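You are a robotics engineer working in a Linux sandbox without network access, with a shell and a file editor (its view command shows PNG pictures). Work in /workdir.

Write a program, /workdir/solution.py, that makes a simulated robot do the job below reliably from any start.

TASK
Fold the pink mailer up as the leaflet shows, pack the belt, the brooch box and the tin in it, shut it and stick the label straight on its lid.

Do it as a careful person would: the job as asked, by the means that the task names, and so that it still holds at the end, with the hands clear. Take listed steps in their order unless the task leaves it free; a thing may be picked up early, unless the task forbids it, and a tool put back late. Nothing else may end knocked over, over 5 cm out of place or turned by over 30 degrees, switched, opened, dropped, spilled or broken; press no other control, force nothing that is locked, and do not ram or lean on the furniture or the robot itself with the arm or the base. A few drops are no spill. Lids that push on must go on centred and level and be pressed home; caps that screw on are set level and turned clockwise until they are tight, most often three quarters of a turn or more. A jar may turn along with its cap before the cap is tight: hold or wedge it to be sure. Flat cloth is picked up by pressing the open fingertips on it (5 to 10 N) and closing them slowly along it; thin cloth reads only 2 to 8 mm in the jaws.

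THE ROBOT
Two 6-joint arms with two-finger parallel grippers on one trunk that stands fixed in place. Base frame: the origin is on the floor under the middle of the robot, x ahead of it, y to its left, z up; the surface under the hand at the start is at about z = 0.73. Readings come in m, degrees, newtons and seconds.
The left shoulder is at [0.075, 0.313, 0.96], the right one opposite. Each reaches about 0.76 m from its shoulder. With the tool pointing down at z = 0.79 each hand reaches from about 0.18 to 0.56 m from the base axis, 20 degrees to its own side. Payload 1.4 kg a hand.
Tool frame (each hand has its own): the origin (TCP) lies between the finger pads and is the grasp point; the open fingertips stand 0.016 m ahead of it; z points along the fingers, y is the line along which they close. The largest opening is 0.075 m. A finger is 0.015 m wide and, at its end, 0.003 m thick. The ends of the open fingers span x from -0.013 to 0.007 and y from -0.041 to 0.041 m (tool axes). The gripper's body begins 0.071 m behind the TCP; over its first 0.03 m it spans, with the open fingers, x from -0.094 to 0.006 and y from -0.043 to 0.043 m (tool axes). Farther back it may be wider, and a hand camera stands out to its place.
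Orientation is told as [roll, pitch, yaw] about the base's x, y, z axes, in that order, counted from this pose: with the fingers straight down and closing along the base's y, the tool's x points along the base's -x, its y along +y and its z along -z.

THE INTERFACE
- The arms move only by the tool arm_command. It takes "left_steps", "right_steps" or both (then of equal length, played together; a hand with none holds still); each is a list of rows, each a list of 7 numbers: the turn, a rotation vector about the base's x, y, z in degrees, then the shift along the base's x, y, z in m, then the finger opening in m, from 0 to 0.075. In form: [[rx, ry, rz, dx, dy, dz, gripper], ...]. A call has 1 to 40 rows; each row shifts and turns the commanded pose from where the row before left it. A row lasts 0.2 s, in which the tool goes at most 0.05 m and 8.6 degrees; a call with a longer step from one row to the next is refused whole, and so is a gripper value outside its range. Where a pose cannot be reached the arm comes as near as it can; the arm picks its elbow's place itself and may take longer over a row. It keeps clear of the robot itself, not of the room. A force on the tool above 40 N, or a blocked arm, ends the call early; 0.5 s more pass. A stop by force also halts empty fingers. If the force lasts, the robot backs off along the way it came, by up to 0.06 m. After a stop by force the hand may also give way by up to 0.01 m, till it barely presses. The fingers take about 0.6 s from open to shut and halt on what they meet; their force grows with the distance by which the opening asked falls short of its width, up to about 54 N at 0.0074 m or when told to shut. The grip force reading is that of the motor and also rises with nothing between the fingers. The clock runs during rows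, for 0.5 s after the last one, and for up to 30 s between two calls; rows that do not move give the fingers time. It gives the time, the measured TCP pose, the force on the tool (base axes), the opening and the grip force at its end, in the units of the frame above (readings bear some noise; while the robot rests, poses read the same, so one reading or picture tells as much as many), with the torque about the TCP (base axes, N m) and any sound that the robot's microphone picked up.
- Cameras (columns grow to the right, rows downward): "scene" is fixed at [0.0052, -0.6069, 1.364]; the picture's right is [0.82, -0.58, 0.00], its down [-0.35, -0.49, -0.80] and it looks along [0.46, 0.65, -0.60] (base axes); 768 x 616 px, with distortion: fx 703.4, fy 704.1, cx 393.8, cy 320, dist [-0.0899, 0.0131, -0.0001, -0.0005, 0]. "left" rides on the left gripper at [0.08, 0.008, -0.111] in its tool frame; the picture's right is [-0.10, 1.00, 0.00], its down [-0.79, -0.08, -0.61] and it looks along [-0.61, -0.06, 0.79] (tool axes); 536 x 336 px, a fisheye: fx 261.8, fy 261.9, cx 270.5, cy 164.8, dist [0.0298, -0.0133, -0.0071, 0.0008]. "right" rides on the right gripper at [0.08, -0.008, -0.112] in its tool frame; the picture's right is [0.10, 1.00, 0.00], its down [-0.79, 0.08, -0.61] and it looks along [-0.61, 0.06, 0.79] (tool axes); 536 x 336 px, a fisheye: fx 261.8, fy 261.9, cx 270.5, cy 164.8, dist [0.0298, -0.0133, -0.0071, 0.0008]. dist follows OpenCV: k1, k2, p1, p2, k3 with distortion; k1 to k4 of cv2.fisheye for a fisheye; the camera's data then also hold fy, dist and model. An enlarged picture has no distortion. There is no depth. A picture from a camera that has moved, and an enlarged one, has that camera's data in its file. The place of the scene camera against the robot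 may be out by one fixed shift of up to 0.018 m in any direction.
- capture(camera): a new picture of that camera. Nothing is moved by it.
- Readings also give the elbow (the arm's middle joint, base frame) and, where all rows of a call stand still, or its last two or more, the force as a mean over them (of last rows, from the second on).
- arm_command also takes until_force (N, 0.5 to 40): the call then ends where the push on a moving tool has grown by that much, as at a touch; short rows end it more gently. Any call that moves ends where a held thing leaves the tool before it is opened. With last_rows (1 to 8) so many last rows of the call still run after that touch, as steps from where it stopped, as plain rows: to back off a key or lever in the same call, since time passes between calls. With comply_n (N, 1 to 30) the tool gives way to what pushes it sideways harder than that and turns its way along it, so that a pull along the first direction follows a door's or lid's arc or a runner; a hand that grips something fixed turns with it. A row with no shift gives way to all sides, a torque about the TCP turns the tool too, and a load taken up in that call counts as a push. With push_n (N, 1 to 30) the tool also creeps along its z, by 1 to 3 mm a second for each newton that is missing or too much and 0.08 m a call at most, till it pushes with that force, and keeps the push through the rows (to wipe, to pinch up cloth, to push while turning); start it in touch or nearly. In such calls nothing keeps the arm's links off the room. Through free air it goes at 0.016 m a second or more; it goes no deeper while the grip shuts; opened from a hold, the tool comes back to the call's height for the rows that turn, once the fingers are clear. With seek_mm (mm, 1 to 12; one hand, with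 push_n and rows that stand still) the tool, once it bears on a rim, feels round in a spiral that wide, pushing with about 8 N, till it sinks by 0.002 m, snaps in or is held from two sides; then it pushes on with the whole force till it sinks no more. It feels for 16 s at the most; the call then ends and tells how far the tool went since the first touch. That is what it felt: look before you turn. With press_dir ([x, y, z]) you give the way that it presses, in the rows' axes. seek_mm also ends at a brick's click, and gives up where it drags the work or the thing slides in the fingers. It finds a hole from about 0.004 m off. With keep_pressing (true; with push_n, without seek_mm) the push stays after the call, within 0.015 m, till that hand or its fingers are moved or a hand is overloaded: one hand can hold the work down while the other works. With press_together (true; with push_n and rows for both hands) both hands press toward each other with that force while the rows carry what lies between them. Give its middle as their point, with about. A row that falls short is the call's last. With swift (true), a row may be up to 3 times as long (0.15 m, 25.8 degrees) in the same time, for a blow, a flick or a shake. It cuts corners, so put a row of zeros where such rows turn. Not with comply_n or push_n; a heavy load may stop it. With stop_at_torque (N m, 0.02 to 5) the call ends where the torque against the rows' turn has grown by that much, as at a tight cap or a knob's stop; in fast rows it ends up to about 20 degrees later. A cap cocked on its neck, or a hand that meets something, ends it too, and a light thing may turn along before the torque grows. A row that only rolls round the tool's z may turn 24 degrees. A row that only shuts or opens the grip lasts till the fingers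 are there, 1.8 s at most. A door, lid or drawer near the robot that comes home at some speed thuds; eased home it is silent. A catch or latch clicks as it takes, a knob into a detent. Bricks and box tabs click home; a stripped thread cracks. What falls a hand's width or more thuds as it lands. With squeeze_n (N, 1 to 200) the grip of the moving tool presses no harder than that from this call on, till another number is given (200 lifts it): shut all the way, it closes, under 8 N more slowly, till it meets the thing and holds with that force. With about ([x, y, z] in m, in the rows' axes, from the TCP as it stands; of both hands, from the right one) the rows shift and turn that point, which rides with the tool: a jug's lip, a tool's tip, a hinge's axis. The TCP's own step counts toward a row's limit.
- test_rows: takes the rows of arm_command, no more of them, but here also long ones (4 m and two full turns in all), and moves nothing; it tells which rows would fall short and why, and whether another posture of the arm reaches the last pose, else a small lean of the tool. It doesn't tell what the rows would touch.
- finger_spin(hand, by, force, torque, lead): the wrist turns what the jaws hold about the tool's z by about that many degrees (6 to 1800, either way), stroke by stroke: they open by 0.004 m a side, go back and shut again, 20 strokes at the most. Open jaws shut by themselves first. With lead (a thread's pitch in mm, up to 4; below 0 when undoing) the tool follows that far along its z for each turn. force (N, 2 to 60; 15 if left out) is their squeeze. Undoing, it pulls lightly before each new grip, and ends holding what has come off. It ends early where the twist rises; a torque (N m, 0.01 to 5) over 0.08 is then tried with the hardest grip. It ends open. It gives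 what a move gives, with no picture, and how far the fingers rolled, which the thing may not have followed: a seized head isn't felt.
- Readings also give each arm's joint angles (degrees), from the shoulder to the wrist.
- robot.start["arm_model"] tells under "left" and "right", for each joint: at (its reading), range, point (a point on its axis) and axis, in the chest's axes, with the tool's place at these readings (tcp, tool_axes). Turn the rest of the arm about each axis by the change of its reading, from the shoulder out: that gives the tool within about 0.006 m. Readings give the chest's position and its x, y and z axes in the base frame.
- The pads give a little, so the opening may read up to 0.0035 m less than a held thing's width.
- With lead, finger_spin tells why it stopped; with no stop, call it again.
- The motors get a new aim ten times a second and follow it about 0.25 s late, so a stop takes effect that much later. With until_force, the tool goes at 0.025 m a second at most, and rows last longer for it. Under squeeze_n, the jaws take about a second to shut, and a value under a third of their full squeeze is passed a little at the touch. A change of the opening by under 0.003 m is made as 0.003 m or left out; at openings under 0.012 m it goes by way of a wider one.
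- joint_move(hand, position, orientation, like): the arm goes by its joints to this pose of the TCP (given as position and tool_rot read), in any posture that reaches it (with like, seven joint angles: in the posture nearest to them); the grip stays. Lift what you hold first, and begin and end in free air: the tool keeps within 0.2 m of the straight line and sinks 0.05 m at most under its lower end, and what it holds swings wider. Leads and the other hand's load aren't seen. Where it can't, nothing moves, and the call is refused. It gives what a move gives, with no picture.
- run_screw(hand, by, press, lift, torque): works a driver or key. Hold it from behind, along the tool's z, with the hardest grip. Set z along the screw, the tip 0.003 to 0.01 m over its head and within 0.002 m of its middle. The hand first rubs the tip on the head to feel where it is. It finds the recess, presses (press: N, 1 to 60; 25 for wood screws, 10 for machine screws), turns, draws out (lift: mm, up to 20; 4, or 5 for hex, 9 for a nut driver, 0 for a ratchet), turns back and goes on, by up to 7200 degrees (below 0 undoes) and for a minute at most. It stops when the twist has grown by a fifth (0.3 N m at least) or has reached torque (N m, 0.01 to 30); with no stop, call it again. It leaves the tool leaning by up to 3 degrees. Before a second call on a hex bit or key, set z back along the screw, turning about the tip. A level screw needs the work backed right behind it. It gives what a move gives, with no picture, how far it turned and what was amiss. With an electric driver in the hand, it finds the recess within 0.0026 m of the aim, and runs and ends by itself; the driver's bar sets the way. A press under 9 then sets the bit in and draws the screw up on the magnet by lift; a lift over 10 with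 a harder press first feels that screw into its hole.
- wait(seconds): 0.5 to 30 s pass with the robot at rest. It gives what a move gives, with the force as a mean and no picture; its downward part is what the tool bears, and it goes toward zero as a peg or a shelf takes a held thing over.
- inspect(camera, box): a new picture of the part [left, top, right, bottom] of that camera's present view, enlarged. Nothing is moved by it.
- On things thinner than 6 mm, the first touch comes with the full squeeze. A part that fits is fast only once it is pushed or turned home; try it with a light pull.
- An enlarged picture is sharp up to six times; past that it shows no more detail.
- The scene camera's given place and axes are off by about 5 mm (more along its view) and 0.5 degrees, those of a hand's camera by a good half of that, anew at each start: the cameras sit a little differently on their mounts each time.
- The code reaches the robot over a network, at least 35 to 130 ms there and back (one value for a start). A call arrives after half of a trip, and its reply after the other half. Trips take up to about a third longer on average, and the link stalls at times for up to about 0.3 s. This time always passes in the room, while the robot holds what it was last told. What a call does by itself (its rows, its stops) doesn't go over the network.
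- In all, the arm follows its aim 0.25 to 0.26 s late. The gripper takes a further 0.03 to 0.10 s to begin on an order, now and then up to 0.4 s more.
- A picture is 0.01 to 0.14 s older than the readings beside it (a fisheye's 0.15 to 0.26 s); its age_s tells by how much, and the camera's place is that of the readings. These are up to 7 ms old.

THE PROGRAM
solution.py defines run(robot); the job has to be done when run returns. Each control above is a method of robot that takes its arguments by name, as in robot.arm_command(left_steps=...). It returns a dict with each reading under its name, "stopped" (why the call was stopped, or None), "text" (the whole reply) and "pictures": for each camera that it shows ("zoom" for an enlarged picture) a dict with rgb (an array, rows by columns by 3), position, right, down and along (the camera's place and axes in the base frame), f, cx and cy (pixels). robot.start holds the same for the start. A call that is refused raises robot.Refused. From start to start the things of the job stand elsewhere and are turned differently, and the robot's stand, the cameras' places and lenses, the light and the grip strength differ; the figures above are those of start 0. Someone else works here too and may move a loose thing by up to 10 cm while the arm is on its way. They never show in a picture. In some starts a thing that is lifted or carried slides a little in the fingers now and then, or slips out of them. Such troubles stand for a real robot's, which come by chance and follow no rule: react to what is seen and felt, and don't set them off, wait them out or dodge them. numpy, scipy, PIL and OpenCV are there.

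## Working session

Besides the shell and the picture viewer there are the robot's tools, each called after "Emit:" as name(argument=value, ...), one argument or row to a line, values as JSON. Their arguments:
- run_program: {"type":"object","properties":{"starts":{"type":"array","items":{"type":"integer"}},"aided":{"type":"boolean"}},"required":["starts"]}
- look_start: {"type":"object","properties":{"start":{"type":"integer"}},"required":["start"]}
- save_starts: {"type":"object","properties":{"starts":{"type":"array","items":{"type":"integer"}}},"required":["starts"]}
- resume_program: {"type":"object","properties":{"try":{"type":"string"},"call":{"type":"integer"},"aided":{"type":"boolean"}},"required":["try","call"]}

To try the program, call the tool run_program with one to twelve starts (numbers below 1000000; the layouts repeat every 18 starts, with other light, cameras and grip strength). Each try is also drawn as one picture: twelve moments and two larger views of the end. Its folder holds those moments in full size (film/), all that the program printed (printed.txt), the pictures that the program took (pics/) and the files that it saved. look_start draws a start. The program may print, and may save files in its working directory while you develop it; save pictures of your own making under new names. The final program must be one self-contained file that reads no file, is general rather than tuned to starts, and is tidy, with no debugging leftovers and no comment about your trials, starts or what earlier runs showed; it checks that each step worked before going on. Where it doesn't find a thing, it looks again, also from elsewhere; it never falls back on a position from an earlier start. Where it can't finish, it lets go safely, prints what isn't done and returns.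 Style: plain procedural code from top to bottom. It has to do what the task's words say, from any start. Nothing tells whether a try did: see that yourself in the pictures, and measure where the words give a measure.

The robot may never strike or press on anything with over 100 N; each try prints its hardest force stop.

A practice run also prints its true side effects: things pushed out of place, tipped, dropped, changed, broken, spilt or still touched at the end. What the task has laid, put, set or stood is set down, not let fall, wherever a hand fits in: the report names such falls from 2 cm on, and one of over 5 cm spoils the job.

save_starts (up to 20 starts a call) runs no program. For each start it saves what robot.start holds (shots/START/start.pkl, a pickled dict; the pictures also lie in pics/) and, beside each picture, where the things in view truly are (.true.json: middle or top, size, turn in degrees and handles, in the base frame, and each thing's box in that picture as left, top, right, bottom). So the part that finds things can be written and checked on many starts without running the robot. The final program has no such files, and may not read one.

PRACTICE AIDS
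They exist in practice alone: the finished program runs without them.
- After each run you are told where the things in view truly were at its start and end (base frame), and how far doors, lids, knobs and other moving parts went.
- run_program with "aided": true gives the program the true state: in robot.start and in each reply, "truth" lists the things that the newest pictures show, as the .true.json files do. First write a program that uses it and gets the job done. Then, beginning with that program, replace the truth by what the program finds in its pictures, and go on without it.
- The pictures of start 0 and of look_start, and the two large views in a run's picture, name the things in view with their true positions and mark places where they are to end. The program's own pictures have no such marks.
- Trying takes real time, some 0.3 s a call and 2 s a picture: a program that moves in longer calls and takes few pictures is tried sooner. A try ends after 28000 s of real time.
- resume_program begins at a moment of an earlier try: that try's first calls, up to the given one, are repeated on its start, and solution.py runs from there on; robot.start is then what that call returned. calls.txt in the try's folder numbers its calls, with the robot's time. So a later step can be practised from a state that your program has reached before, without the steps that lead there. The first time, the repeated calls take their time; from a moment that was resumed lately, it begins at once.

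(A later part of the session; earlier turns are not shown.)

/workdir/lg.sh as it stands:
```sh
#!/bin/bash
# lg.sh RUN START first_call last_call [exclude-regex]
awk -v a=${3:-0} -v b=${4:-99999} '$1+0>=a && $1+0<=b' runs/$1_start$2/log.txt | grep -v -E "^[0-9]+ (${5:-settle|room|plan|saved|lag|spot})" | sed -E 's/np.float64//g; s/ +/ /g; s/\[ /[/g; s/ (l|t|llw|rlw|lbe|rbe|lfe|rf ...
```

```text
truly, parts that move: pink mailer front wall turns from 90 (shut) to 0 (open) degrees: 0 at the start, 0 to 142 on the way, 90.6 at the end; pink mailer right front ear turns from 90 (shut) to 0 (open) degrees: -0 at the start, -14.8 to 160.5 on the way, 89.5 at the end; pink mailer right outer wall turns from 90 (shut) to 0 (open) degrees: -0 at the start, -0 to 90.4 on the way, 89.5 at the end; pink mailer left front ear turns from 90 (shut) to 0 (open) degrees: -0 at the start, -14.8 to 155.5 on the way, 89.5 at the end; pink mailer right wall top turns from 90 (shut) to 0 (open) degrees: 0 at the start, -0.3 to 98.2 on the way, 89.1 at the end; pink mailer left outer wall turns from 90 (shut) to 0 (open) degrees: -0 at the start, -0.1 to 90.4 on the way, 89.6 at the end; pink mailer back wall turns from 90 (shut) to 0 (open) degrees: -0 at the start, -0.1 to 141.3 on the way, 90 at the end; pink mailer right inner wall turns from 90 (shut) to 0 (open) degrees: 0 at the start, 0 to 105.3 on the way, 90.2 at the end
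Trouble: the tin is not where it was
Trouble: an arm was stopped: stopped in row 26 (right hand): the arm was blocked; the commanded pose is now the measured one
Trouble: there is no place where the hands have room
Trouble: there is no place where the hands have room
FAILED do_lid Failed('it did not work in several tries')

start 53: the program ran to its end; ended at 2410 s after 1990 calls; force stops 0; side effects: none; picture: runs/089_start53/film.png
truly, at the start (base frame, m): pink mailer middle [0.442, -0.047, 0.731], turned -81.0 degrees; belt middle [0.737, 0.32, 0.744], turned 81.0 degrees; pink mailer inside top [0.446, -0.047, 0.733], turned -81.0 degrees; brooch box middle [0.658, 0.333, 0.744], turned 85.0 degrees; tin middle [0.579, 0.346, 0.744], turned 81.0 degrees; label middle [0.542, -0.24, 0.805], turned -121.0 degrees; pink mailer right inner wall middle [0.47, -0.232, 0.731], turned to 0.0 degrees (shut 90.0, open 0.0); pink mailer right front ear middle [0.376, -0.167, 0.731], turned to -0.0 degrees (shut 90.0, open 0.0); pink mailer right wall top middle [0.465, -0.199, 0.731], turned to 0.0 degrees (shut 90.0, open 0.0); label feeder middle [0.58, -0.263, 0.767], turned -121.0 degrees; pink mailer right outer wall middle [0.46, -0.165, 0.731], turned to -0.0 degrees (shut 90.0, open 0.0)
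truly, at the end (base frame, m): label middle [0.369, -0.023, 0.792], turned -92.0 degrees; pink mailer right wall top middle [0.365, -0.084, 0.793], turned to 89.3 degrees (shut 90.0, open 0.0); pink mailer left wall top middle [0.374, 0.086, 0.793], turned to 88.3 degrees (shut 90.0, open 0.0); pink mailer right outer wall middle [0.365, -0.087, 0.762], turned to 89.5 degrees (shut 90.0, open 0.0); pink mailer right inner wall middle [0.365, -0.08, 0.763], turned to 90.0 degrees (shut 90.0, open 0.0); pink mailer left outer wall middle [0.374, 0.09, 0.762], turned to 89.5 degrees (shut 90.0, open 0.0); pink mailer right lid wing middle [0.367, -0.075, 0.768], turned to 91.8 degrees (shut 90.0, open 0.0); pink mailer left inner wall middle [0.374, 0.082, 0.763], turned to 91.0 degrees (shut 90.0, open 0.0); pink mailer left lid wing middle [0.375, 0.078, 0.768], turned to 90.8 degrees (shut 90.0, open 0.0); label feeder middle [0.58, -0.263, 0.767], turned -121.0 degrees; pink mailer lid middle [0.37, 0.001, 0.79], turned to 91.4 degrees (shut 90.0, open 0.0); pink mailer front wall middle [0.315, 0.004, 0.762], turned to 89.3 degrees (shut 90.0, open 0.0)
truly, parts that move: pink mailer right inner wall turns from 90 (shut) to 0 (open) degrees: 0 at the start, 0 to 104.9 on the way, 90 at the end; pink mailer right front ear turns from 90 (shut) to 0 (open) degrees: -0 at the start, -13.6 to 160.3 on the way, 89.5 at the end; pink mailer right wall top turns from 90 (shut) to 0 (open) degrees: 0 at the start, -0.3 to 98.2 on the way, 89.3 at the end; pink mailer right outer wall turns from 90 (shut) to 0 (open) degrees: -0 at the start, -0 to 90 on the way, 89.5 at the end; pink mailer left inner wall turns from 90 (shut) to 0 (open) degrees: 0 at the start, 0 to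 108.5 on the way, 91 at the end; pink mailer left wall top turns from 90 (shut) to 0 (open) degrees: 0 at the start, 0 to 94 on the way, 88.3 at the end; pink mailer left front ear turns from 90 (shut) to 0 (open) degrees: -0 at the start, -13.6 to 156.8 on the way, 89.5 at the end; pink mailer left outer wall turns from 90 (shut) to 0 (open) degrees: -0 at the start, -0 to 90.3 on the way, 89.5 at the end

start 54: the program ran to its end; ended at 1926 s after 1681 calls; force stops 0; side effects: none; picture: runs/089_start54/film.png
truly, at the start (base frame, m): pink mailer middle [0.393, -0.079, 0.731], turned -114.0 degrees; belt middle [0.543, 0.235, 0.744], turned 26.0 degrees; pink mailer inside top [0.397, -0.081, 0.733], turned -114.0 degrees; brooch box middle [0.507, 0.307, 0.744], turned 30.0 degrees; tin middle [0.472, 0.378, 0.744], turned 26.0 degrees; label middle [0.451, -0.351, 0.805], turned -120.0 degrees; pink mailer right front ear middle [0.273, -0.144, 0.731], turned to -0.0 degrees (shut 90.0, open 0.0); pink mailer front wall middle [0.317, -0.045, 0.731], turned to 0.0 degrees (shut 90.0, open 0.0); pink mailer right outer wall middle [0.345, -0.188, 0.731], turned to -0.0 degrees (shut 90.0, open 0.0); pink mailer right wall top middle [0.331, -0.219, 0.731], turned to 0.0 degrees (shut 90.0, open 0.0); pink mailer right inner wall middle [0.318, -0.249, 0.731], turned to 0.0 degrees (shut 90.0, open 0.0); pink mailer right back ear middle [0.425, -0.212, 0.731], turned to 0.0 degrees (shut 90.0, open 0.0); pink mailer back wall middle [0.471, -0.114, 0.731], turned to -0.0 degrees (shut 90.0, open 0.0); pink mailer left front ear middle [0.362, 0.054, 0.731], turned to -0.0 degrees (shut 90.0, open 0.0); pink mailer left outer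 wall middle [0.442, 0.03, 0.731], turned to -0.0 degrees (shut 90.0, open 0.0); pink mailer left back ear middle [0.514, -0.014, 0.731], turned to 0.0 degrees (shut 90.0, open 0.0)
truly, at the end (base frame, m): label middle [0.38, -0.036, 0.792], turned -92.0 degrees; label feeder middle [0.49, -0.373, 0.767], turned -120.0 degrees; pink mailer right wall top middle [0.381, -0.096, 0.793], turned to 90.2 degrees (shut 90.0, open 0.0); pink mailer right outer wall middle [0.381, -0.1, 0.762], turned to 89.5 degrees (shut 90.0, open 0.0); pink mailer right inner wall middle [0.381, -0.093, 0.763], turned to 89.1 degrees (shut 90.0, open 0.0); order tray middle [0.507, 0.307, 0.736], turned 26.0 degrees; pink mailer right lid wing middle [0.382, -0.087, 0.768], turned to 94.4 degrees (shut 90.0, open 0.0); pink mailer left wall top middle [0.384, 0.074, 0.793], turned to 89.4 degrees (shut 90.0, open 0.0); pink mailer left outer wall middle [0.384, 0.077, 0.762], turned to 89.5 degrees (shut 90.0, open 0.0); pink mailer left inner wall middle [0.384, 0.07, 0.763], turned to 90.0 degrees (shut 90.0, open 0.0); pink mailer left lid wing middle [0.385, 0.066, 0.768], turned to 90.5 degrees (shut 90.0, open 0.0); pink mailer lid middle [0.383, -0.011, 0.79], turned to 91.3 degrees (shut 90.0, open 0.0); pink mailer front wall middle [0.328, -0.01, 0.762], turned to 89.2 degrees (shut 90.0, open 0.0); pink mailer tuck flap middle [0.331, -0.01, 0.761], turned to 88.3 degrees (shut 90.0, open 0.0); yellow t-shirt middle [0.585, -0.575, 0.736], its own corners (two of the hem, then the upper outer ends) [[0.419, -0.699, 0.732], [0.751, -0.699, 0.732], [0.654, -0.596, 0.735], [0.516, -0.591, 0.735]], the middle of its top edge [0.585, -0.675, 0.736], 51% lying open; pink mailer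 back wall middle [0.436, -0.012, 0.762], turned to 91.2 degrees (shut 90.0, open 0.0)
truly, parts that move: pink mailer right front ear turns from 90 (shut) to 0 (open) degrees: -0 at the start, -8.4 to 160.4 on the way, 89.5 at the end; pink mailer front wall turns from 90 (shut) to 0 (open) degrees: 0 at the start, 0 to 138.9 on the way, 89.2 at the end; pink mailer right outer wall turns from 90 (shut) to 0 (open) degrees: -0 at the start, -0 to 90.4 on the way, 89.5 at the end; pink mailer right wall top turns from 90 (shut) to 0 (open) degrees: 0 at the start, -0.1 to 98.2 on the way, 90.2 at the end; pink mailer right inner wall turns from 90 (shut) to 0 (open) degrees: 0 at the start, 0 to 108.1 on the way, 89.1 at the end; pink mailer right back ear turns from 90 (shut) to 0 (open) degrees: 0 at the start, -11 to 158.5 on the way, 89.5 at the end; pink mailer back wall turns from 90 (shut) to 0 (open) degrees: -0 at the start, -0 to 91.6 on the way, 91.2 at the end; pink mailer left front ear turns from 90 (shut) to 0 (open) degrees: -0 at the start, -8.4 to 160.4 on the way, 89.5 at the end

start 55: the program ran to its end; ended at 1989 s after 1760 calls; force stops 0; side effects: none; picture: runs/089_start55/film.png
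truly, at the start (base frame, m): pink mailer middle [0.47, -0.051, 0.731], turned -54.0 degrees; belt middle [0.566, 0.288, 0.744], turned 66.0 degrees; pink mailer inside top [0.473, -0.048, 0.733], turned -54.0 degrees; brooch box middle [0.492, 0.32, 0.744], turned 70.0 degrees; tin middle [0.419, 0.352, 0.744], turned 66.0 degrees; label middle [0.54, -0.382, 0.805], turned -89.0 degrees; pink mailer front wall middle [0.402, -0.1, 0.731], turned to 0.0 degrees (shut 90.0, open 0.0); pink mailer left front ear middle [0.339, -0.012, 0.731], turned to -0.0 degrees (shut 90.0, open 0.0); pink mailer right front ear middle [0.467, -0.187, 0.731], turned to -0.0 degrees (shut 90.0, open 0.0); pink mailer left outer wall middle [0.4, 0.046, 0.731], turned to -0.0 degrees (shut 90.0, open 0.0); pink mailer left wall top middle [0.38, 0.073, 0.731], turned to 0.0 degrees (shut 90.0, open 0.0); pink mailer left inner wall middle [0.36, 0.1, 0.731], turned to 0.0 degrees (shut 90.0, open 0.0); pink mailer right outer wall middle [0.54, -0.147, 0.731], turned to -0.0 degrees (shut 90.0, open 0.0); pink mailer back wall middle [0.539, -0.001, 0.731], turned to -0.0 degrees (shut 90.0, open 0.0); pink mailer left back ear middle [0.473, 0.086, 0.731], turned to 0.0 degrees (shut 90.0, open 0.0); pink mailer right wall top middle [0.56, -0.174, 0.731], turned to 0.0 degrees (shut 90.0, open 0.0)
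truly, at the end (base frame, m): label middle [0.373, -0.053, 0.792], turned -95.0 degrees; order tray middle [0.492, 0.32, 0.736], turned 66.0 degrees; pink mailer right wall top middle [0.369, -0.112, 0.793], turned to 89.9 degrees (shut 90.0, open 0.0); pink mailer right outer wall middle [0.369, -0.115, 0.762], turned to 89.5 degrees (shut 90.0, open 0.0); pink mailer right inner wall middle [0.37, -0.108, 0.763], turned to 89.4 degrees (shut 90.0, open 0.0); pink mailer right lid wing middle [0.371, -0.102, 0.768], turned to 92.7 degrees (shut 90.0, open 0.0); pink mailer left wall top middle [0.383, 0.058, 0.793], turned to 88.2 degrees (shut 90.0, open 0.0); pink mailer left outer wall middle [0.383, 0.062, 0.762], turned to 89.5 degrees (shut 90.0, open 0.0); label feeder middle [0.585, -0.381, 0.767], turned -89.0 degrees; pink mailer left inner wall middle [0.382, 0.054, 0.763], turned to 91.1 degrees (shut 90.0, open 0.0); pink mailer left lid wing middle [0.383, 0.049, 0.768], turned to 93.7 degrees (shut 90.0, open 0.0); pink mailer lid middle [0.376, -0.027, 0.79], turned to 91.4 degrees (shut 90.0, open 0.0); pink mailer front wall middle [0.322, -0.022, 0.762], turned to 89.3 degrees (shut 90.0, open 0.0); pink mailer tuck flap middle [0.325, -0.023, 0.761], turned to 88.2 degrees (shut 90.0, open 0.0); pink mailer back wall middle [0.429, -0.031, 0.762], turned to 91.1 degrees (shut 90.0, open 0.0)
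truly, parts that move: pink mailer front wall turns from 90 (shut) to 0 (open) degrees: 0 at the start, 0 to 141.1 on the way, 89.3 at the end; pink mailer left front ear turns from 90 (shut) to 0 (open) degrees: -0 at the start, -13 to 160.9 on the way, 89.5 at the end; pink mailer right front ear turns from 90 (shut) to 0 (open) degrees: -0 at the start, -13 to 160.1 on the way, 89.5 at the end; pink mailer left outer wall turns from 90 (shut) to 0 (open) degrees: -0 at the start, -0.2 to 90.4 on the way, 89.5 at the end; pink mailer left wall top turns from 90 (shut) to 0 (open) degrees: 0 at the start, -0.1 to 91.7 on the way, 88.2 at the end; pink mailer left inner wall turns from 90 (shut) to 0 (open) degrees: 0 at the start, 0 to 108.4 on the way, 91.1 at the end; pink mailer right outer wall turns from 90 (shut) to 0 (open) degrees: -0 at the start, -0.2 to 90.4 on the way, 89.5 at the end; pink mailer back wall turns from 90 (shut) to 0 (open) degrees: -0 at the start, -0 to 141.6 on the way, 91.1 at the end
Trouble: the arms cannot make a move: right hand would fall short: row 2, 3, 4, 5, 6, 7, 8, 9, 10, 19 (row 2: the arm would meet the other arm; short by 0.013 m and 2.0 degrees; another posture of the arm reaches the last pose)

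start 58: the program ran to its end; ended at 1940 s after 1709 calls; force stops 0; side effects: none; picture: runs/089_start58/film.png
truly, at the start (base frame, m): pink mailer middle [0.344, -0.044, 0.731], turned -98.0 degrees; belt middle [0.441, 0.3, 0.744], turned -43.0 degrees; pink mailer inside top [0.348, -0.044, 0.733], turned -98.0 degrees; brooch box middle [0.495, 0.359, 0.744], turned -39.0 degrees; tin middle [0.55, 0.417, 0.744], turned -43.0 degrees; label middle [0.395, -0.343, 0.805], turned -86.0 degrees; pink mailer front wall middle [0.261, -0.033, 0.731], turned to 0.0 degrees (shut 90.0, open 0.0); pink mailer right front ear middle [0.247, -0.14, 0.731], turned to -0.0 degrees (shut 90.0, open 0.0); pink mailer left front ear middle [0.277, 0.075, 0.731], turned to -0.0 degrees (shut 90.0, open 0.0); pink mailer left inner wall middle [0.369, 0.141, 0.731], turned to 0.0 degrees (shut 90.0, open 0.0); pink mailer right outer wall middle [0.328, -0.162, 0.731], turned to -0.0 degrees (shut 90.0, open 0.0); order tray middle [0.495, 0.359, 0.736], turned -43.0 degrees; pink mailer left outer wall middle [0.36, 0.074, 0.731], turned to -0.0 degrees (shut 90.0, open 0.0); pink mailer back wall middle [0.428, -0.055, 0.731], turned to -0.0 degrees (shut 90.0, open 0.0); pink mailer left wall top middle [0.365, 0.108, 0.731], turned to 0.0 degrees (shut 90.0, open 0.0); pink mailer right wall top middle [0.324, -0.195, 0.731], turned to 0.0 degrees (shut 90.0, open 0.0)
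truly, at the end (base frame, m): label middle [0.383, -0.014, 0.792], turned -80.0 degrees; label feeder middle [0.44, -0.339, 0.767], turned -87.0 degrees; order tray middle [0.495, 0.359, 0.736], turned -43.0 degrees; pink mailer left wall top middle [0.357, 0.096, 0.793], turned to 88.0 degrees (shut 90.0, open 0.0); pink mailer left outer wall middle [0.356, 0.099, 0.762], turned to 89.5 degrees (shut 90.0, open 0.0); pink mailer left inner wall middle [0.358, 0.092, 0.763], turned to 91.3 degrees (shut 90.0, open 0.0); pink mailer left lid wing middle [0.36, 0.088, 0.768], turned to 91.3 degrees (shut 90.0, open 0.0); pink mailer right wall top middle [0.391, -0.071, 0.793], turned to 89.7 degrees (shut 90.0, open 0.0); pink mailer right outer wall middle [0.392, -0.074, 0.762], turned to 89.5 degrees (shut 90.0, open 0.0); pink mailer right inner wall middle [0.391, -0.067, 0.763], turned to 89.7 degrees (shut 90.0, open 0.0); pink mailer lid middle [0.374, 0.013, 0.79], turned to 91.4 degrees (shut 90.0, open 0.0); pink mailer front wall middle [0.321, 0.002, 0.762], turned to 89.3 degrees (shut 90.0, open 0.0); yellow t-shirt middle [0.585, -0.525, 0.736], its own corners (two of the hem, then the upper outer ends) [[0.419, -0.649, 0.732], [0.751, -0.649, 0.732], [0.654, -0.546, 0.735], [0.516, -0.541, 0.735]], the middle of its top edge [0.585, -0.625, 0.736], 51% lying open; pink mailer back wall middle [0.426, 0.023, 0.762], turned to 91.1 degrees (shut 90.0, open 0.0)
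truly, parts that move: pink mailer front wall turns from 90 (shut) to 0 (open) degrees: 0 at the start, 0 to 138.8 on the way, 89.3 at the end; pink mailer right front ear turns from 90 (shut) to 0 (open) degrees: -0 at the start, -8.1 to 160.2 on the way, 89.5 at the end; pink mailer left front ear turns from 90 (shut) to 0 (open) degrees: -0 at the start, -8.1 to 161 on the way, 89.5 at the end; pink mailer left inner wall turns from 90 (shut) to 0 (open) degrees: 0 at the start, 0 to 106.1 on the way, 91.3 at the end; pink mailer right outer wall turns from 90 (shut) to 0 (open) degrees: -0 at the start, -1.1 to 89.9 on the way, 89.5 at the end; pink mailer left outer wall turns from 90 (shut) to 0 (open) degrees: -0 at the start, -0 to 90.5 on the way, 89.5 at the end; pink mailer back wall turns from 90 (shut) to 0 (open) degrees: -0 at the start, -0 to 141.8 on the way, 91.1 at the end; pink mailer left wall top turns from 90 (shut) to 0 (open) degrees: 0 at the start, -0.2 to 89.4 on the way, 88 at the end

start 59: the program ran to its end; ended at 1997 s after 1762 calls; force stops 0; side effects: none; picture: runs/089_start59/film.png
truly, at the start (base frame, m): pink mailer middle [0.41, -0.113, 0.731], turned -86.0 degrees; belt middle [0.373, 0.278, 0.744], turned -96.0 degrees; pink mailer inside top [0.414, -0.113, 0.733], turned -86.0 degrees; brooch box middle [0.452, 0.27, 0.744], turned -92.0 degrees; tin middle [0.532, 0.262, 0.744], turned -96.0 degrees; label middle [0.438, -0.447, 0.805], turned -64.0 degrees; pink mailer right front ear middle [0.335, -0.227, 0.731], turned to -0.0 degrees (shut 90.0, open 0.0); pink mailer front wall middle [0.326, -0.119, 0.731], turned to 0.0 degrees (shut 90.0, open 0.0); pink mailer right outer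 wall middle [0.418, -0.232, 0.731], turned to -0.0 degrees (shut 90.0, open 0.0); pink mailer right wall top middle [0.421, -0.266, 0.731], turned to 0.0 degrees (shut 90.0, open 0.0); pink mailer right inner wall middle [0.423, -0.299, 0.731], turned to 0.0 degrees (shut 90.0, open 0.0); pink mailer right back ear middle [0.5, -0.216, 0.731], turned to 0.0 degrees (shut 90.0, open 0.0); pink mailer back wall middle [0.495, -0.107, 0.731], turned to -0.0 degrees (shut 90.0, open 0.0); pink mailer left front ear middle [0.32, -0.011, 0.731], turned to -0.0 degrees (shut 90.0, open 0.0); pink mailer left outer wall middle [0.402, 0.005, 0.731], turned to -0.0 degrees (shut 90.0, open 0.0); pink mailer left wall top middle [0.4, 0.039, 0.731], turned to 0.0 degrees (shut 90.0, open 0.0)
truly, at the end (base frame, m): label middle [0.386, -0.013, 0.792], turned -81.0 degrees; label feeder middle [0.478, -0.427, 0.767], turned -64.0 degrees; order tray middle [0.452, 0.27, 0.736], turned -96.0 degrees; pink mailer left wall top middle [0.364, 0.098, 0.793], turned to 87.7 degrees (shut 90.0, open 0.0); pink mailer left outer wall middle [0.364, 0.101, 0.762], turned to 89.5 degrees (shut 90.0, open 0.0); pink mailer left inner wall middle [0.365, 0.094, 0.763], turned to 91.6 degrees (shut 90.0, open 0.0); pink mailer left lid wing middle [0.366, 0.089, 0.768], turned to 90.2 degrees (shut 90.0, open 0.0); pink mailer right wall top middle [0.393, -0.07, 0.793], turned to 89.8 degrees (shut 90.0, open 0.0); pink mailer right outer wall middle [0.393, -0.074, 0.762], turned to 89.5 degrees (shut 90.0, open 0.0); pink mailer right inner wall middle [0.392, -0.067, 0.763], turned to 89.5 degrees (shut 90.0, open 0.0); pink mailer right lid wing middle [0.392, -0.061, 0.768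], turned to 92.0 degrees (shut 90.0, open 0.0); pink mailer lid middle [0.379, 0.014, 0.79], turned to 91.3 degrees (shut 90.0, open 0.0); pink mailer front wall middle [0.325, 0.004, 0.762], turned to 89.2 degrees (shut 90.0, open 0.0); pink mailer tuck flap middle [0.328, 0.005, 0.761], turned to 88.3 degrees (shut 90.0, open 0.0); pink mailer back wall middle [0.431, 0.023, 0.762], turned to 91.2 degrees (shut 90.0, open 0.0)
truly, parts that move: pink mailer right front ear turns from 90 (shut) to 0 (open) degrees: -0 at the start, -12.7 to 160.8 on the way, 89.5 at the end; pink mailer front wall turns from 90 (shut) to 0 (open) degrees: 0 at the start, 0 to 141 on the way, 89.2 at the end; pink mailer right outer wall turns from 90 (shut) to 0 (open) degrees: -0 at the start, -0 to 89.9 on the way, 89.5 at the end; pink mailer right wall top turns from 90 (shut) to 0 (open) degrees: 0 at the start, -0.3 to 98.4 on the way, 89.8 at the end; pink mailer right inner wall turns from 90 (shut) to 0 (open) degrees: 0 at the start, 0 to 109.6 on the way, 89.5 at the end; pink mailer right back ear turns from 90 (shut) to 0 (open) degrees: 0 at the start, -9.8 to 153.1 on the way, 89.5 at the end; pink mailer back wall turns from 90 (shut) to 0 (open) degrees: -0 at the start, -0 to 140.9 on the way, 91.2 at the end; pink mailer left front ear turns from 90 (shut) to 0 (open) degrees: -0 at the start, -12.7 to 161 on the way, 89.5 at the end

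start 60: the program ran to its end; ended at 1919 s after 1713 calls; force stops 0; side effects: none; picture: runs/089_start60/film.png
truly, at the start (base frame, m): pink mailer middle [0.333, -0.042, 0.731], turned -52.0 degrees; belt middle [0.44, 0.28, 0.744], turned -64.0 degrees; pink mailer inside top [0.336, -0.04, 0.733], turned -52.0 degrees; brooch box middle [0.512, 0.315, 0.744], turned -60.0 degrees; tin middle [0.584, 0.35, 0.744], turned -64.0 degrees; label middle [0.377, -0.314, 0.805], turned -119.0 degrees; pink mailer front wall middle [0.266, -0.094, 0.731], turned to 0.0 degrees (shut 90.0, open 0.0); pink mailer right front ear middle [0.334, -0.179, 0.731], turned to -0.0 degrees (shut 90.0, open 0.0); pink mailer right outer wall middle [0.406, -0.136, 0.731], turned to -0.0 degrees (shut 90.0, open 0.0); pink mailer right wall top middle [0.426, -0.163, 0.731], turned to 0.0 degrees (shut 90.0, open 0.0); pink mailer back wall middle [0.4, 0.01, 0.731], turned to -0.0 degrees (shut 90.0, open 0.0); pink mailer left front ear middle [0.201, -0.007, 0.731], turned to -0.0 degrees (shut 90.0, open 0.0); pink mailer right back ear middle [0.465, -0.077, 0.731], turned to 0.0 degrees (shut 90.0, open 0.0); pink mailer right inner wall middle [0.447, -0.189, 0.731], turned to 0.0 degrees (shut 90.0, open 0.0); pink mailer left outer wall middle [0.26, 0.052, 0.731], turned to -0.0 degrees (shut 90.0, open 0.0); pink mailer left back ear middle [0.332, 0.095, 0.731], turned to 0.0 degrees (shut 90.0, open 0.0)
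truly, at the end (base frame, m): label middle [0.36, -0.017, 0.792], turned -90.0 degrees; label feeder middle [0.416, -0.336, 0.767], turned -119.0 degrees; pink mailer left wall top middle [0.361, 0.091, 0.793], turned to 88.7 degrees (shut 90.0, open 0.0); pink mailer right wall top middle [0.363, -0.08, 0.793], turned to 90.1 degrees (shut 90.0, open 0.0); order tray middle [0.512, 0.315, 0.736], turned -64.0 degrees; pink mailer right front ear middle [0.332, -0.08, 0.761], turned to 89.5 degrees (shut 90.0, open 0.0); pink mailer left outer wall middle [0.361, 0.094, 0.762], turned to 89.5 degrees (shut 90.0, open 0.0); pink mailer right outer wall middle [0.363, -0.083, 0.762], turned to 89.5 degrees (shut 90.0, open 0.0); pink mailer left inner wall middle [0.361, 0.087, 0.763], turned to 90.7 degrees (shut 90.0, open 0.0); pink mailer left lid wing middle [0.362, 0.082, 0.768], turned to 90.1 degrees (shut 90.0, open 0.0); pink mailer right inner wall middle [0.363, -0.076, 0.763], turned to 89.2 degrees (shut 90.0, open 0.0); pink mailer right lid wing middle [0.364, -0.072, 0.768], turned to 89.2 degrees (shut 90.0, open 0.0); yellow t-shirt middle [0.535, -0.525, 0.736], its own corners (two of the hem, then the upper outer ends) [[0.369, -0.649, 0.732], [0.701, -0.649, 0.732], [0.604, -0.546, 0.735], [0.466, -0.541, 0.735]], the middle of its top edge [0.535, -0.625, 0.736], 51% lying open; pink mailer lid middle [0.362, 0.005, 0.79], turned to 91.4 degrees (shut 90.0, open 0.0); pink mailer front wall middle [0.307, 0.005, 0.762], turned to 89.3 degrees (shut 90.0, open 0.0); pink mailer tuck flap middle [0.31, 0.005, 0.761], turned to 88.1 degrees (shut 90.0, open 0.0)
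truly, parts that move: pink mailer front wall turns from 90 (shut) to 0 (open) degrees: 0 at the start, 0 to 139.9 on the way, 89.3 at the end; pink mailer right front ear turns from 90 (shut) to 0 (open) degrees: -0 at the start, -10.4 to 160.3 on the way, 89.5 at the end; pink mailer right outer wall turns from 90 (shut) to 0 (open) degrees: -0 at the start, -0 to 90.4 on the way, 89.5 at the end; pink mailer right wall top turns from 90 (shut) to 0 (open) degrees: 0 at the start, -0.1 to 98.2 on the way, 90.1 at the end; pink mailer back wall turns from 90 (shut) to 0 (open) degrees: -0 at the start, -0.1 to 92.3 on the way, 91.1 at the end; pink mailer left front ear turns from 90 (shut) to 0 (open) degrees: -0 at the start, -10.4 to 161.7 on the way, 89.5 at the end; pink mailer right back ear turns from 90 (shut) to 0 (open) degrees: 0 at the start, -13.7 to 156.5 on the way, 89.5 at the end; pink mailer right inner wall turns from 90 (shut) to 0 (open) degrees: 0 at the start, 0 to 105.2 on the way, 89.2 at the end
Trouble: there is no room for the left hand to hold the mailer

start 61: the program ran to its end; ended at 2060 s after 1827 calls; force stops 0; side effects: none; picture: runs/089_start61/film.png
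truly, at the start (base frame, m): pink mailer middle [0.461, -0.117, 0.731], turned -95.0 degrees; belt middle [0.618, 0.167, 0.744], turned -1.0 degrees; pink mailer inside top [0.465, -0.118, 0.733], turned -95.0 degrees; brooch box middle [0.619, 0.247, 0.744], turned 3.0 degrees; tin middle [0.62, 0.327, 0.744], turned -1.0 degrees; label middle [0.489, -0.442, 0.805], turned -93.0 degrees; pink mailer front wall middle [0.377, -0.11, 0.731], turned to 0.0 degrees (shut 90.0, open 0.0); pink mailer right front ear middle [0.369, -0.219, 0.731], turned to -0.0 degrees (shut 90.0, open 0.0); pink mailer right outer wall middle [0.451, -0.236, 0.731], turned to -0.0 degrees (shut 90.0, open 0.0); pink mailer right wall top middle [0.448, -0.27, 0.731], turned to 0.0 degrees (shut 90.0, open 0.0); pink mailer left front ear middle [0.388, -0.002, 0.731], turned to -0.0 degrees (shut 90.0, open 0.0); pink mailer right inner wall middle [0.445, -0.303, 0.731], turned to 0.0 degrees (shut 90.0, open 0.0); pink mailer back wall middle [0.546, -0.125, 0.731], turned to -0.0 degrees (shut 90.0, open 0.0); pink mailer left outer wall middle [0.471, 0.001, 0.731], turned to -0.0 degrees (shut 90.0, open 0.0); pink mailer right back ear middle [0.535, -0.233, 0.731], turned to 0.0 degrees (shut 90.0, open 0.0); pink mailer left wall top middle [0.474, 0.035, 0.731], turned to 0.0 degrees (shut 90.0, open 0.0)
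truly, at the end (base frame, m): label middle [0.396, -0.046, 0.792], turned -92.0 degrees; pink mailer right wall top middle [0.397, -0.105, 0.793], turned to 90.1 degrees (shut 90.0, open 0.0); label feeder middle [0.534, -0.444, 0.767], turned -93.0 degrees; pink mailer right front ear middle [0.366, -0.104, 0.761], turned to 89.5 degrees (shut 90.0, open 0.0); pink mailer right outer wall middle [0.396, -0.108, 0.762], turned to 89.5 degrees (shut 90.0, open 0.0); pink mailer right inner wall middle [0.397, -0.101, 0.763], turned to 89.2 degrees (shut 90.0, open 0.0); pink mailer right lid wing middle [0.398, -0.096, 0.768], turned to 90.5 degrees (shut 90.0, open 0.0); pink mailer left wall top middle [0.403, 0.066, 0.793], turned to 87.2 degrees (shut 90.0, open 0.0); pink mailer left outer wall middle [0.403, 0.069, 0.762], turned to 89.5 degrees (shut 90.0, open 0.0); pink mailer left inner wall middle [0.403, 0.062, 0.763], turned to 92.1 degrees (shut 90.0, open 0.0); pink mailer left lid wing middle [0.403, 0.057, 0.768], turned to 91.4 degrees (shut 90.0, open 0.0); pink mailer front wall middle [0.345, -0.018, 0.762], turned to 89.2 degrees (shut 90.0, open 0.0); pink mailer tuck flap middle [0.348, -0.018, 0.761], turned to 88.2 degrees (shut 90.0, open 0.0); pink mailer lid middle [0.4, -0.02, 0.79], turned to 91.3 degrees (shut 90.0, open 0.0)
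truly, parts that move: pink mailer front wall turns from 90 (shut) to 0 (open) degrees: 0 at the start, 0 to 137.7 on the way, 89.2 at the end; pink mailer right front ear turns from 90 (shut) to 0 (open) degrees: -0 at the start, -5.9 to 160.9 on the way, 89.5 at the end; pink mailer right outer wall turns from 90 (shut) to 0 (open) degrees: -0 at the start, -0 to 90.4 on the way, 89.5 at the end; pink mailer right wall top turns from 90 (shut) to 0 (open) degrees: 0 at the start, -0.1 to 98.5 on the way, 90.1 at the end; pink mailer left front ear turns from 90 (shut) to 0 (open) degrees: -0 at the start, -5.9 to 157.6 on the way, 89.5 at the end; pink mailer right inner wall turns from 90 (shut) to 0 (open) degrees: 0 at the start, 0 to 109.9 on the way, 89.2 at the end; pink mailer back wall turns from 90 (shut) to 0 (open) degrees: -0 at the start, -0 to 141.8 on the way, 91.2 at the end; pink mailer left outer wall turns from 90 (shut) to 0 (open) degrees: -0 at the start, -0.9 to 90.2 on the way, 89.5 at the end

start 62: the program ran to its end; ended at 2356 s after 2063 calls; force stops 1, the hardest at 40 N; side effects: none; picture: runs/089_start62/film.png
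truly, at the start (base frame, m): pink mailer middle [0.501, -0.044, 0.731], turned -52.0 degrees; belt middle [0.577, 0.314, 0.744], turned 40.0 degrees; pink mailer inside top [0.504, -0.042, 0.733], turned -52.0 degrees; brooch box middle [0.525, 0.375, 0.744], turned 44.0 degrees; tin middle [0.473, 0.436, 0.744], turned 40.0 degrees; label middle [0.479, -0.348, 0.805], turned -80.0 degrees; label feeder middle [0.523, -0.34, 0.767], turned -80.0 degrees; yellow t-shirt middle [0.685, -0.525, 0.736], its own corners (two of the hem, then the upper outer ends) [[0.519, -0.649, 0.732], [0.851, -0.649, 0.732], [0.754, -0.546, 0.735], [0.616, -0.541, 0.735]], the middle of its top edge [0.685, -0.625, 0.736], 51% lying open; order tray middle [0.525, 0.375, 0.736], turned 40.0 degrees; pink mailer right front ear middle [0.501, -0.181, 0.731], turned to -0.0 degrees (shut 90.0, open 0.0); pink mailer right inner wall middle [0.614, -0.192, 0.731], turned to 0.0 degrees (shut 90.0, open 0.0); pink mailer right wall top middle [0.594, -0.166, 0.731], turned to 0.0 degrees (shut 90.0, open 0.0); pink mailer front wall middle [0.434, -0.096, 0.731], turned to 0.0 degrees (shut 90.0, open 0.0); pink mailer right outer wall middle [0.574, -0.139, 0.731], turned to -0.0 degrees (shut 90.0, open 0.0)
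truly, at the end (base frame, m): label middle [0.392, -0.052, 0.792], turned -91.0 degrees; label feeder middle [0.523, -0.34, 0.767], turned -80.0 degrees; pink mailer right wall top middle [0.395, -0.112, 0.793], turned to 89.8 degrees (shut 90.0, open 0.0); pink mailer right outer wall middle [0.395, -0.115, 0.762], turned to 89.5 degrees (shut 90.0, open 0.0); pink mailer right inner wall middle [0.395, -0.108, 0.763], turned to 89.5 degrees (shut 90.0, open 0.0); pink mailer right lid wing middle [0.396, -0.104, 0.768], turned to 89.0 degrees (shut 90.0, open 0.0); order tray middle [0.525, 0.375, 0.736], turned 40.0 degrees; pink mailer left wall top middle [0.397, 0.059, 0.793], turned to 88.4 degrees (shut 90.0, open 0.0); pink mailer left outer wall middle [0.397, 0.062, 0.762], turned to 89.5 degrees (shut 90.0, open 0.0); pink mailer front wall middle [0.342, -0.026, 0.762], turned to 89.4 degrees (shut 90.0, open 0.0); pink mailer tuck flap middle [0.345, -0.026, 0.761], turned to 88.1 degrees (shut 90.0, open 0.0); pink mailer lid middle [0.397, -0.026, 0.79], turned to 91.4 degrees (shut 90.0, open 0.0); pink mailer left inner wall middle [0.397, 0.055, 0.763], turned to 90.9 degrees (shut 90.0, open 0.0); pink mailer left lid wing middle [0.398, 0.049, 0.768], turned to 93.2 degrees (shut 90.0, open 0.0); pink mailer back wall middle [0.45, -0.027, 0.762], turned to 91.0 degrees (shut 90.0, open 0.0)
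truly, parts that move: pink mailer right front ear turns from 90 (shut) to 0 (open) degrees: -0 at the start, -8.4 to 160.9 on the way, 89.5 at the end; pink mailer right inner wall turns from 90 (shut) to 0 (open) degrees: 0 at the start, 0 to 107.9 on the way, 89.5 at the end; pink mailer right wall top turns from 90 (shut) to 0 (open) degrees: 0 at the start, -0.1 to 98.3 on the way, 89.8 at the end; pink mailer front wall turns from 90 (shut) to 0 (open) degrees: 0 at the start, -0.5 to 138.9 on the way, 89.4 at the end; pink mailer right outer wall turns from 90 (shut) to 0 (open) degrees: -0 at the start, -0.1 to 90.4 on the way, 89.5 at the end; pink mailer left inner wall turns from 90 (shut) to 0 (open) degrees: 0 at the start, 0 to 104.9 on the way, 90.9 at the end; pink mailer left wall top turns from 90 (shut) to 0 (open) degrees: 0 at the start, -0.1 to 90.6 on the way, 88.4 at the end; pink mailer left outer wall turns from 90 (shut) to 0 (open) degrees: -0 at the start, -0.4 to 90.3 on the way, 89.5 at the end
Trouble: an arm was stopped: stopped in row 30 (left hand): the arm was blocked (hand on something outside); the commanded pose is now the measured one

start 63: the program ran to its end; ended at 1972 s after 1759 calls; force stops 0; side effects: none; picture: runs/089_start63/film.png
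truly, at the start (base frame, m): pink mailer middle [0.297, -0.024, 0.731], turned -96.0 degrees; belt middle [0.456, 0.426, 0.744], turned 131.0 degrees; pink mailer inside top [0.301, -0.025, 0.733], turned -96.0 degrees; brooch box middle [0.396, 0.373, 0.744], turned 135.0 degrees; tin middle [0.336, 0.32, 0.744], turned 131.0 degrees; label middle [0.39, -0.288, 0.805], turned -75.0 degrees; order tray middle [0.396, 0.373, 0.736], turned 131.0 degrees; pink mailer front wall middle [0.213, -0.015, 0.731], turned to 0.0 degrees (shut 90.0, open 0.0); pink mailer right outer wall middle [0.284, -0.143, 0.731], turned to -0.0 degrees (shut 90.0, open 0.0); pink mailer right front ear middle [0.202, -0.123, 0.731], turned to -0.0 degrees (shut 90.0, open 0.0); pink mailer back wall middle [0.381, -0.034, 0.731], turned to -0.0 degrees (shut 90.0, open 0.0); pink mailer right wall top middle [0.28, -0.176, 0.731], turned to 0.0 degrees (shut 90.0, open 0.0); pink mailer right back ear middle [0.368, -0.141, 0.731], turned to 0.0 degrees (shut 90.0, open 0.0); pink mailer left front ear middle [0.226, 0.093, 0.731], turned to -0.0 degrees (shut 90.0, open 0.0); pink mailer left outer wall middle [0.31, 0.094, 0.731], turned to -0.0 degrees (shut 90.0, open 0.0); pink mailer right inner wall middle [0.277, -0.209, 0.731], turned to 0.0 degrees (shut 90.0, open 0.0)
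truly, at the end (base frame, m): label middle [0.393, -0.012, 0.792], turned -80.0 degrees; order tray middle [0.396, 0.373, 0.736], turned 131.0 degrees; label feeder middle [0.433, -0.276, 0.767], turned -75.0 degrees; pink mailer left wall top middle [0.372, 0.094, 0.793], turned to 87.6 degrees (shut 90.0, open 0.0); pink mailer left outer wall middle [0.371, 0.098, 0.762], turned to 89.5 degrees (shut 90.0, open 0.0); pink mailer left inner wall middle [0.372, 0.091, 0.763], turned to 91.7 degrees (shut 90.0, open 0.0); pink mailer left lid wing middle [0.374, 0.086, 0.768], turned to 90.6 degrees (shut 90.0, open 0.0); pink mailer right wall top middle [0.4, -0.074, 0.793], turned to 89.8 degrees (shut 90.0, open 0.0); yellow t-shirt middle [0.535, -0.525, 0.736], its own corners (two of the hem, then the upper outer ends) [[0.369, -0.649, 0.732], [0.701, -0.649, 0.732], [0.604, -0.546, 0.735], [0.466, -0.541, 0.735]], the middle of its top edge [0.535, -0.625, 0.736], 51% lying open; pink mailer right outer wall middle [0.401, -0.077, 0.762], turned to 89.5 degrees (shut 90.0, open 0.0); pink mailer right inner wall middle [0.4, -0.07, 0.763], turned to 89.6 degrees (shut 90.0, open 0.0); pink mailer lid middle [0.386, 0.01, 0.79], turned to 91.4 degrees (shut 90.0, open 0.0); pink mailer front wall middle [0.332, 0.001, 0.762], turned to 89.3 degrees (shut 90.0, open 0.0); pink mailer tuck flap middle [0.335, 0.002, 0.761], turned to 88.2 degrees (shut 90.0, open 0.0); pink mailer back wall middle [0.439, 0.019, 0.762], turned to 91.1 degrees (shut 90.0, open 0.0)
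truly, parts that move: pink mailer front wall turns from 90 (shut) to 0 (open) degrees: 0 at the start, -0.5 to 141.9 on the way, 89.3 at the end; pink mailer right outer wall turns from 90 (shut) to 0 (open) degrees: -0 at the start, -0.5 to 90.4 on the way, 89.5 at the end; pink mailer right front ear turns from 90 (shut) to 0 (open) degrees: -0 at the start, -14.5 to 161.9 on the way, 89.5 at the end; pink mailer back wall turns from 90 (shut) to 0 (open) degrees: -0 at the start, -1 to 142.7 on the way, 91.1 at the end; pink mailer right wall top turns from 90 (shut) to 0 (open) degrees: 0 at the start, -0.4 to 98.2 on the way, 89.8 at the end; pink mailer right back ear turns from 90 (shut) to 0 (open) degrees: 0 at the start, -13.6 to 159.7 on the way, 89.5 at the end; pink mailer left front ear turns from 90 (shut) to 0 (open) degrees: -0 at the start, -14.5 to 159.3 on the way, 89.5 at the end; pink mailer left outer wall turns from 90 (shut) to 0 (open) degrees: -0 at the start, -0.9 to 90.5 on the way, 89.5 at the end
```

```bash
cd /workdir; grep -n "=====" runs/089_start49/log.txt | tail -3; L=$(grep "===== 8" runs/089_start49/log.txt | cut -d' ' -f1); W=190 ./lg.sh 089 49 $L 9999 | head -70
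```

```text
165:886 ===== 6 do_right_side t=980 real=923
178:990 ===== 7 do_packing t=1107 real=1040
225:1255 ===== 8 do_left_flaps t=1416 real=1222
1255 ===== 8 do_left_flaps t=1416 real=1222
1255 place 2.1 [374.4 -13.9 730.3] -90.2 0
1271 pinched 2.4 r aim [63. 54.6 90.5] is [62.9 54.2 89.3] M[370 -11 731] -90 t0 bw=89 fw=89 rbe=90 rfe=90 riw=89 row=90 rwt=90
1285 LOOK 3 c=0.91 moved -2.4,-2.0,-0.3 l:-3 t:5 llw:0 | err -0.9,-2.5,0.4 | M[370 -11 732] -90 t0 bw=90 fw=89 rbe=90 rfe=90 riw=89 row=90 rwt=90
1325 tuck l aim [-30.8 3.3 150.2] is [-37.5 40.8 153.7] M[364 -14 731] -85 t0 bw=91 l=2 rbe=90 rfe=90 riw=89 rlw=4 row=90 rwt=90 t=13
1339 LOOK 3 c=0.89 moved -0.1,-1.0,3.3 l:-1 t:18 | err 0.0,-0.6,1.6 !t:18/11 | M[367 -10 732] -88 t0 bw=91 fw=90 rbe=90 rfe=90 riw=89 row=90 rwt=90 t=11
1368 LOOK 6 c=0.87 moved 0.3,0.4,-2.4 l:-2 t:12 llw:-1 | err 1.3,-1.1,0.2 | M[368 -9 731] -89 t0 lfe=90 lwt=88 rfe=90 riw=89 row=90 rwt=90
1368 place 1.4 [371.8 -11.7 730.3] -89.6 0
1392 pinched 2.4 r aim [63. 55. 90.5] is [61.8 53.8 91.1] M[368 -8 732] -89 t0 bw=90 fw=90 l=-2 rbe=90 rfe=90 riw=89 row=90 rwt=90 t=11
1406 LOOK 3 c=0.93 moved -3.2,-1.1,0.2 l:-4 t:14 llw:0 | err -0.9,-1.2,0.4 | M[367 -8 732] -89 t0 bw=90 fw=90 l=-2 rbe=90 rfe=90 riw=89 row=90 rwt=90 t=11
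1444 tuck l aim [-31. 5.8 150.1] is [-32.9 44.5 154.6] M[362 -11 731] -85 t0 bw=91 rbe=90 rfe=90 riw=89 rlw=2 row=90 rwt=90 t=19
1458 LOOK 3 c=0.90 moved 0.6,-3.6,2.2 l:-3 t:25 | err -0.3,-1.8,1.6 | M[364 -8 732] -88 t0 bw=90 fw=90 l=-2 rbe=90 rfe=90 riw=89 row=90 rwt=90 t=19
1487 LOOK 6 c=0.87 moved 0.4,2.5,-1.9 l:-2 t:25 llw:-1 | err 1.0,-1.4,0.7 | M[366 -7 731] -89 t0 lfe=90 lwt=88 rfe=90 riw=89 row=90 rwt=90
1487 place 1.0 [369.6 -9.3 730.3] -89.1 0
1511 pinched 2.4 r aim [63. 55.2 90.5] is [64. 53. 89.4] M[365 -6 732] -89 t0 bw=90 fw=90 l=-3 rbe=90 rfe=90 riw=89 row=90 rwt=90 t=19
1525 LOOK 3 c=0.83 moved -0.1,-0.7,-0.6 l:92 t:83 llw:65 | err 1.9,-1.1,0.1 !l:92/-3 !t:83/19 | M[365 -6 732] -89 t0 bw=90 fw=90 l=-3 rbe=90 rfe=90 riw=89 row=90 rwt=90 t=19
1553 TROUBLE a flap does not give way to the left hand
1586 LOOK 6 c=0.87 moved 1.2,-1.5,0.6 l:-3 t:20 llw:-2 | err 1.1,-2.5,0.7 | M[365 -8 731] -89 t0 lfe=90 lwt=87 rfe=90 riw=90 row=90 rwt=90
1586 place 0.6 [367.4 -10.4 730.3] -89.1 0
1610 pinched 2.4 r aim [63. 55.4 90.5] is [63. 55.8 89.5] M[364 -7 732] -89 t0 bw=90 fw=90 l=-2 rbe=90 rfe=90 riw=90 row=90 rwt=90 t=19
1624 LOOK 3 c=0.80 moved -0.9,2.9,0.3 l:-5 t:40 llw:65 | err 1.1,1.3,1.0 !t:40/19 | M[364 -7 732] -89 t0 bw=90 fw=90 l=-3 rbe=90 rfe=90 riw=90 row=90 rwt=90 t=19
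1658 tuck l aim [-30.7 7.9 151.5] is [-35.5 44.6 154.7] M[359 -10 732] -85 t0 bw=91 rbe=90 rfe=90 riw=90 rlw=3 row=90 rwt=90 t=20
1672 LOOK 3 c=0.88 moved 0.7,-3.6,1.7 l:-4 t:25 | err 1.0,0.7,0.8 | M[361 -8 732] -87 t0 bw=90 fw=90 l=-2 rbe=90 rfe=90 riw=90 row=90 rwt=90 t=20
1701 LOOK 6 c=0.86 moved -1.5,0.6,-1.8 l:-3 t:30 llw:1 | err 0.4,-0.8,0.0 | M[363 -7 731] -88 t0 lfe=90 lwt=87 rfe=90 riw=90 row=90 rwt=90
1701 place 0.7 [367.2 -8.7 730.3] -88.8 0
1725 pinched 2.4 r aim [63. 55.4 90.5] is [61.9 55. 91.5] M[363 -5 732] -88 t1 bw=90 fw=90 l=-2 rbe=90 rfe=90 riw=90 row=90 rwt=90 t=20
1739 LOOK 3 c=0.94 moved -2.7,1.3,1.1 l:-3 t:34 llw:1 | err -0.3,0.5,1.1 !t:34/20 | M[363 -5 732] -88 t0 bw=90 fw=90 l=-2 rbe=90 rfe=90 riw=90 row=90 rwt=90 t=20
1767 tuck l aim [-30.2 9.2 148.8] is [-27. 49.9 157. ] M[360 -7 731] -86 t0 bw=91 rbe=90 rfe=90 riw=90 row=90 rwt=90 t=30
1781 LOOK 3 c=0.93 moved -0.6,-4.7,1.0 l:-2 t:27 | err -0.8,-2.2,1.1 | M[361 -5 732] -87 t0 bw=90 fw=90 l=-2 rbe=90 rfe=90 riw=90 row=90 rwt=90 t=22
1810 LOOK 6 c=0.88 moved 0.2,0.6,-1.4 l:-3 t:24 llw:-2 | err -0.6,-2.5,0.7 | M[362 -5 731] -88 t0 lfe=90 lwt=87 rfe=90 riw=90 row=90 rwt=90
1810 EXC try: step()
```

```bash
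cd /workdir && grep -n "def fold_flap" -B32 -A50 src/75_fold.py src/60_moves.py src/70_place.py | cut -d- -f3- | cut -c1-170
```

```text
    slopes = direction @ jacobian(hand, ARM[hand]["q"])[:3]
    return float((np.degrees(slopes) / 1000 / STIFFNESS) @ slopes)


def follow(hand, path, hinge, axis, most=3.0):
    """Push a flap round its crease, as hard as it takes to keep up with the waypoints. A pinching hand bears the push."""
    holder, extra, moved = other(hand), 0.0, np.zeros(3)
    grip, (p0, R0) = ARM[holder]["aim"], true_pose(holder)
    for aim in path:
        lag, aimed = 0.0, cross(axis, contact(aim) - hinge)
        for _ in range(3):
            way = shifted(aim, moved, force=turn(-lag / 2 * axis) @ (aim["force"] + extra * unit(aimed)))
            if "shut" in grip:
                back = -0.8 * way["force"] * (1, 1, 0)
                brace = dict(grip, force=grip["force"] + back, torque=cross(way["p"] - grip["p"], back) / 1000)
                move({hand: way, holder: brace}, speed=8, push=2, rest=0)
                p, R = true_pose(holder)
                moved = p + R @ R0.T @ (hinge - p0) - hinge
            else:
                move({hand: way}, speed=6, push=2, rest=0)
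            p, R = true_pose(hand)
            got = cross(axis, contact(dict(way, p=p, R=R)) - hinge - moved)
            lag = angle_of(got @ aimed, cross(got, aimed) @ axis)
            note(f"lag {lag:.0f} r {np.linalg.norm(got):.0f} extra {extra:.1f} moved {moved.round()}", tstr())  #dev
            behind = np.radians(lag) * np.linalg.norm(aimed)
            last, extra = extra, float(np.clip(extra + 0.7 * behind / softness(hand, unit(aimed)), -0.7, most))
            if lag < 10 or last == most:
                break
        if lag > 45:
            raise Failed(f"a flap does not give way to the {hand} hand")


src/60_moves.py:167:def fold_flap(hand, name, spot, top, forces, reach=42):
    """Fold a flap over with the shut fingers, while the other hand holds the mailer. The spot is on its crease."""
    start, hinge, frame = fold(name), on_panel(name, *spot), panel_axes(name, {name: 0})
    out, face = PANELS[name]["out"] @ frame, frame[2]

    def at(angle, r=reach, away=0.0, share=1.0, rise=0.0):
        push = -sin(angle) * out + cos(angle) * face
        point = hinge + r * (cos(angle) * out + sin(angle) * face) - (CARD / 2 + away) * push + rise * UP
        force = share * (np.interp(angle, (55, 90), forces) if start < 20 else forces[1])
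        return knot(point, push, {name: angle}, force * push, only=POINTING @ push > -0.5, panel=name)

    angles = np.linspace(start, top, int((top - start) / 15) + 2)[1:]
    path = plan(hand, [at(start, reach + 26, 14, 0, 20), at(start, away=12, share=0), at(start, share=0),
                       *(at(angle) for angle in angles)])
    grip = ARM[other(hand)]["aim"]
    enter(hand, path)
    move({hand: path[1]}, speed=10)
    settle(hand)
    move({hand: path[2]}, speed=6, rest=0)
    follow(hand, path[3:], on_mailer(*hinge), along_mailer(*cross(out, face)))
    pause(2)
    closeup(); show(hand, name)  #dev
    rest = MAILER["folds"][name] = 0.6 * (top - 9)
    back = [slack(way) for way, angle in zip(path[2:], (start, *angles)) if angle > rest - 28][::-1]
    away = least_crowded(hand, ([shifted(back[-1], a * along_mailer(*out) + b * UP)] for a, b in ((35, 15), (20, 25), (8, 25))))[1]
    move({hand: back + (away or []), other(hand): grip}, speed=12, rest=0)
    ARM[hand]["way_out"] = []
```

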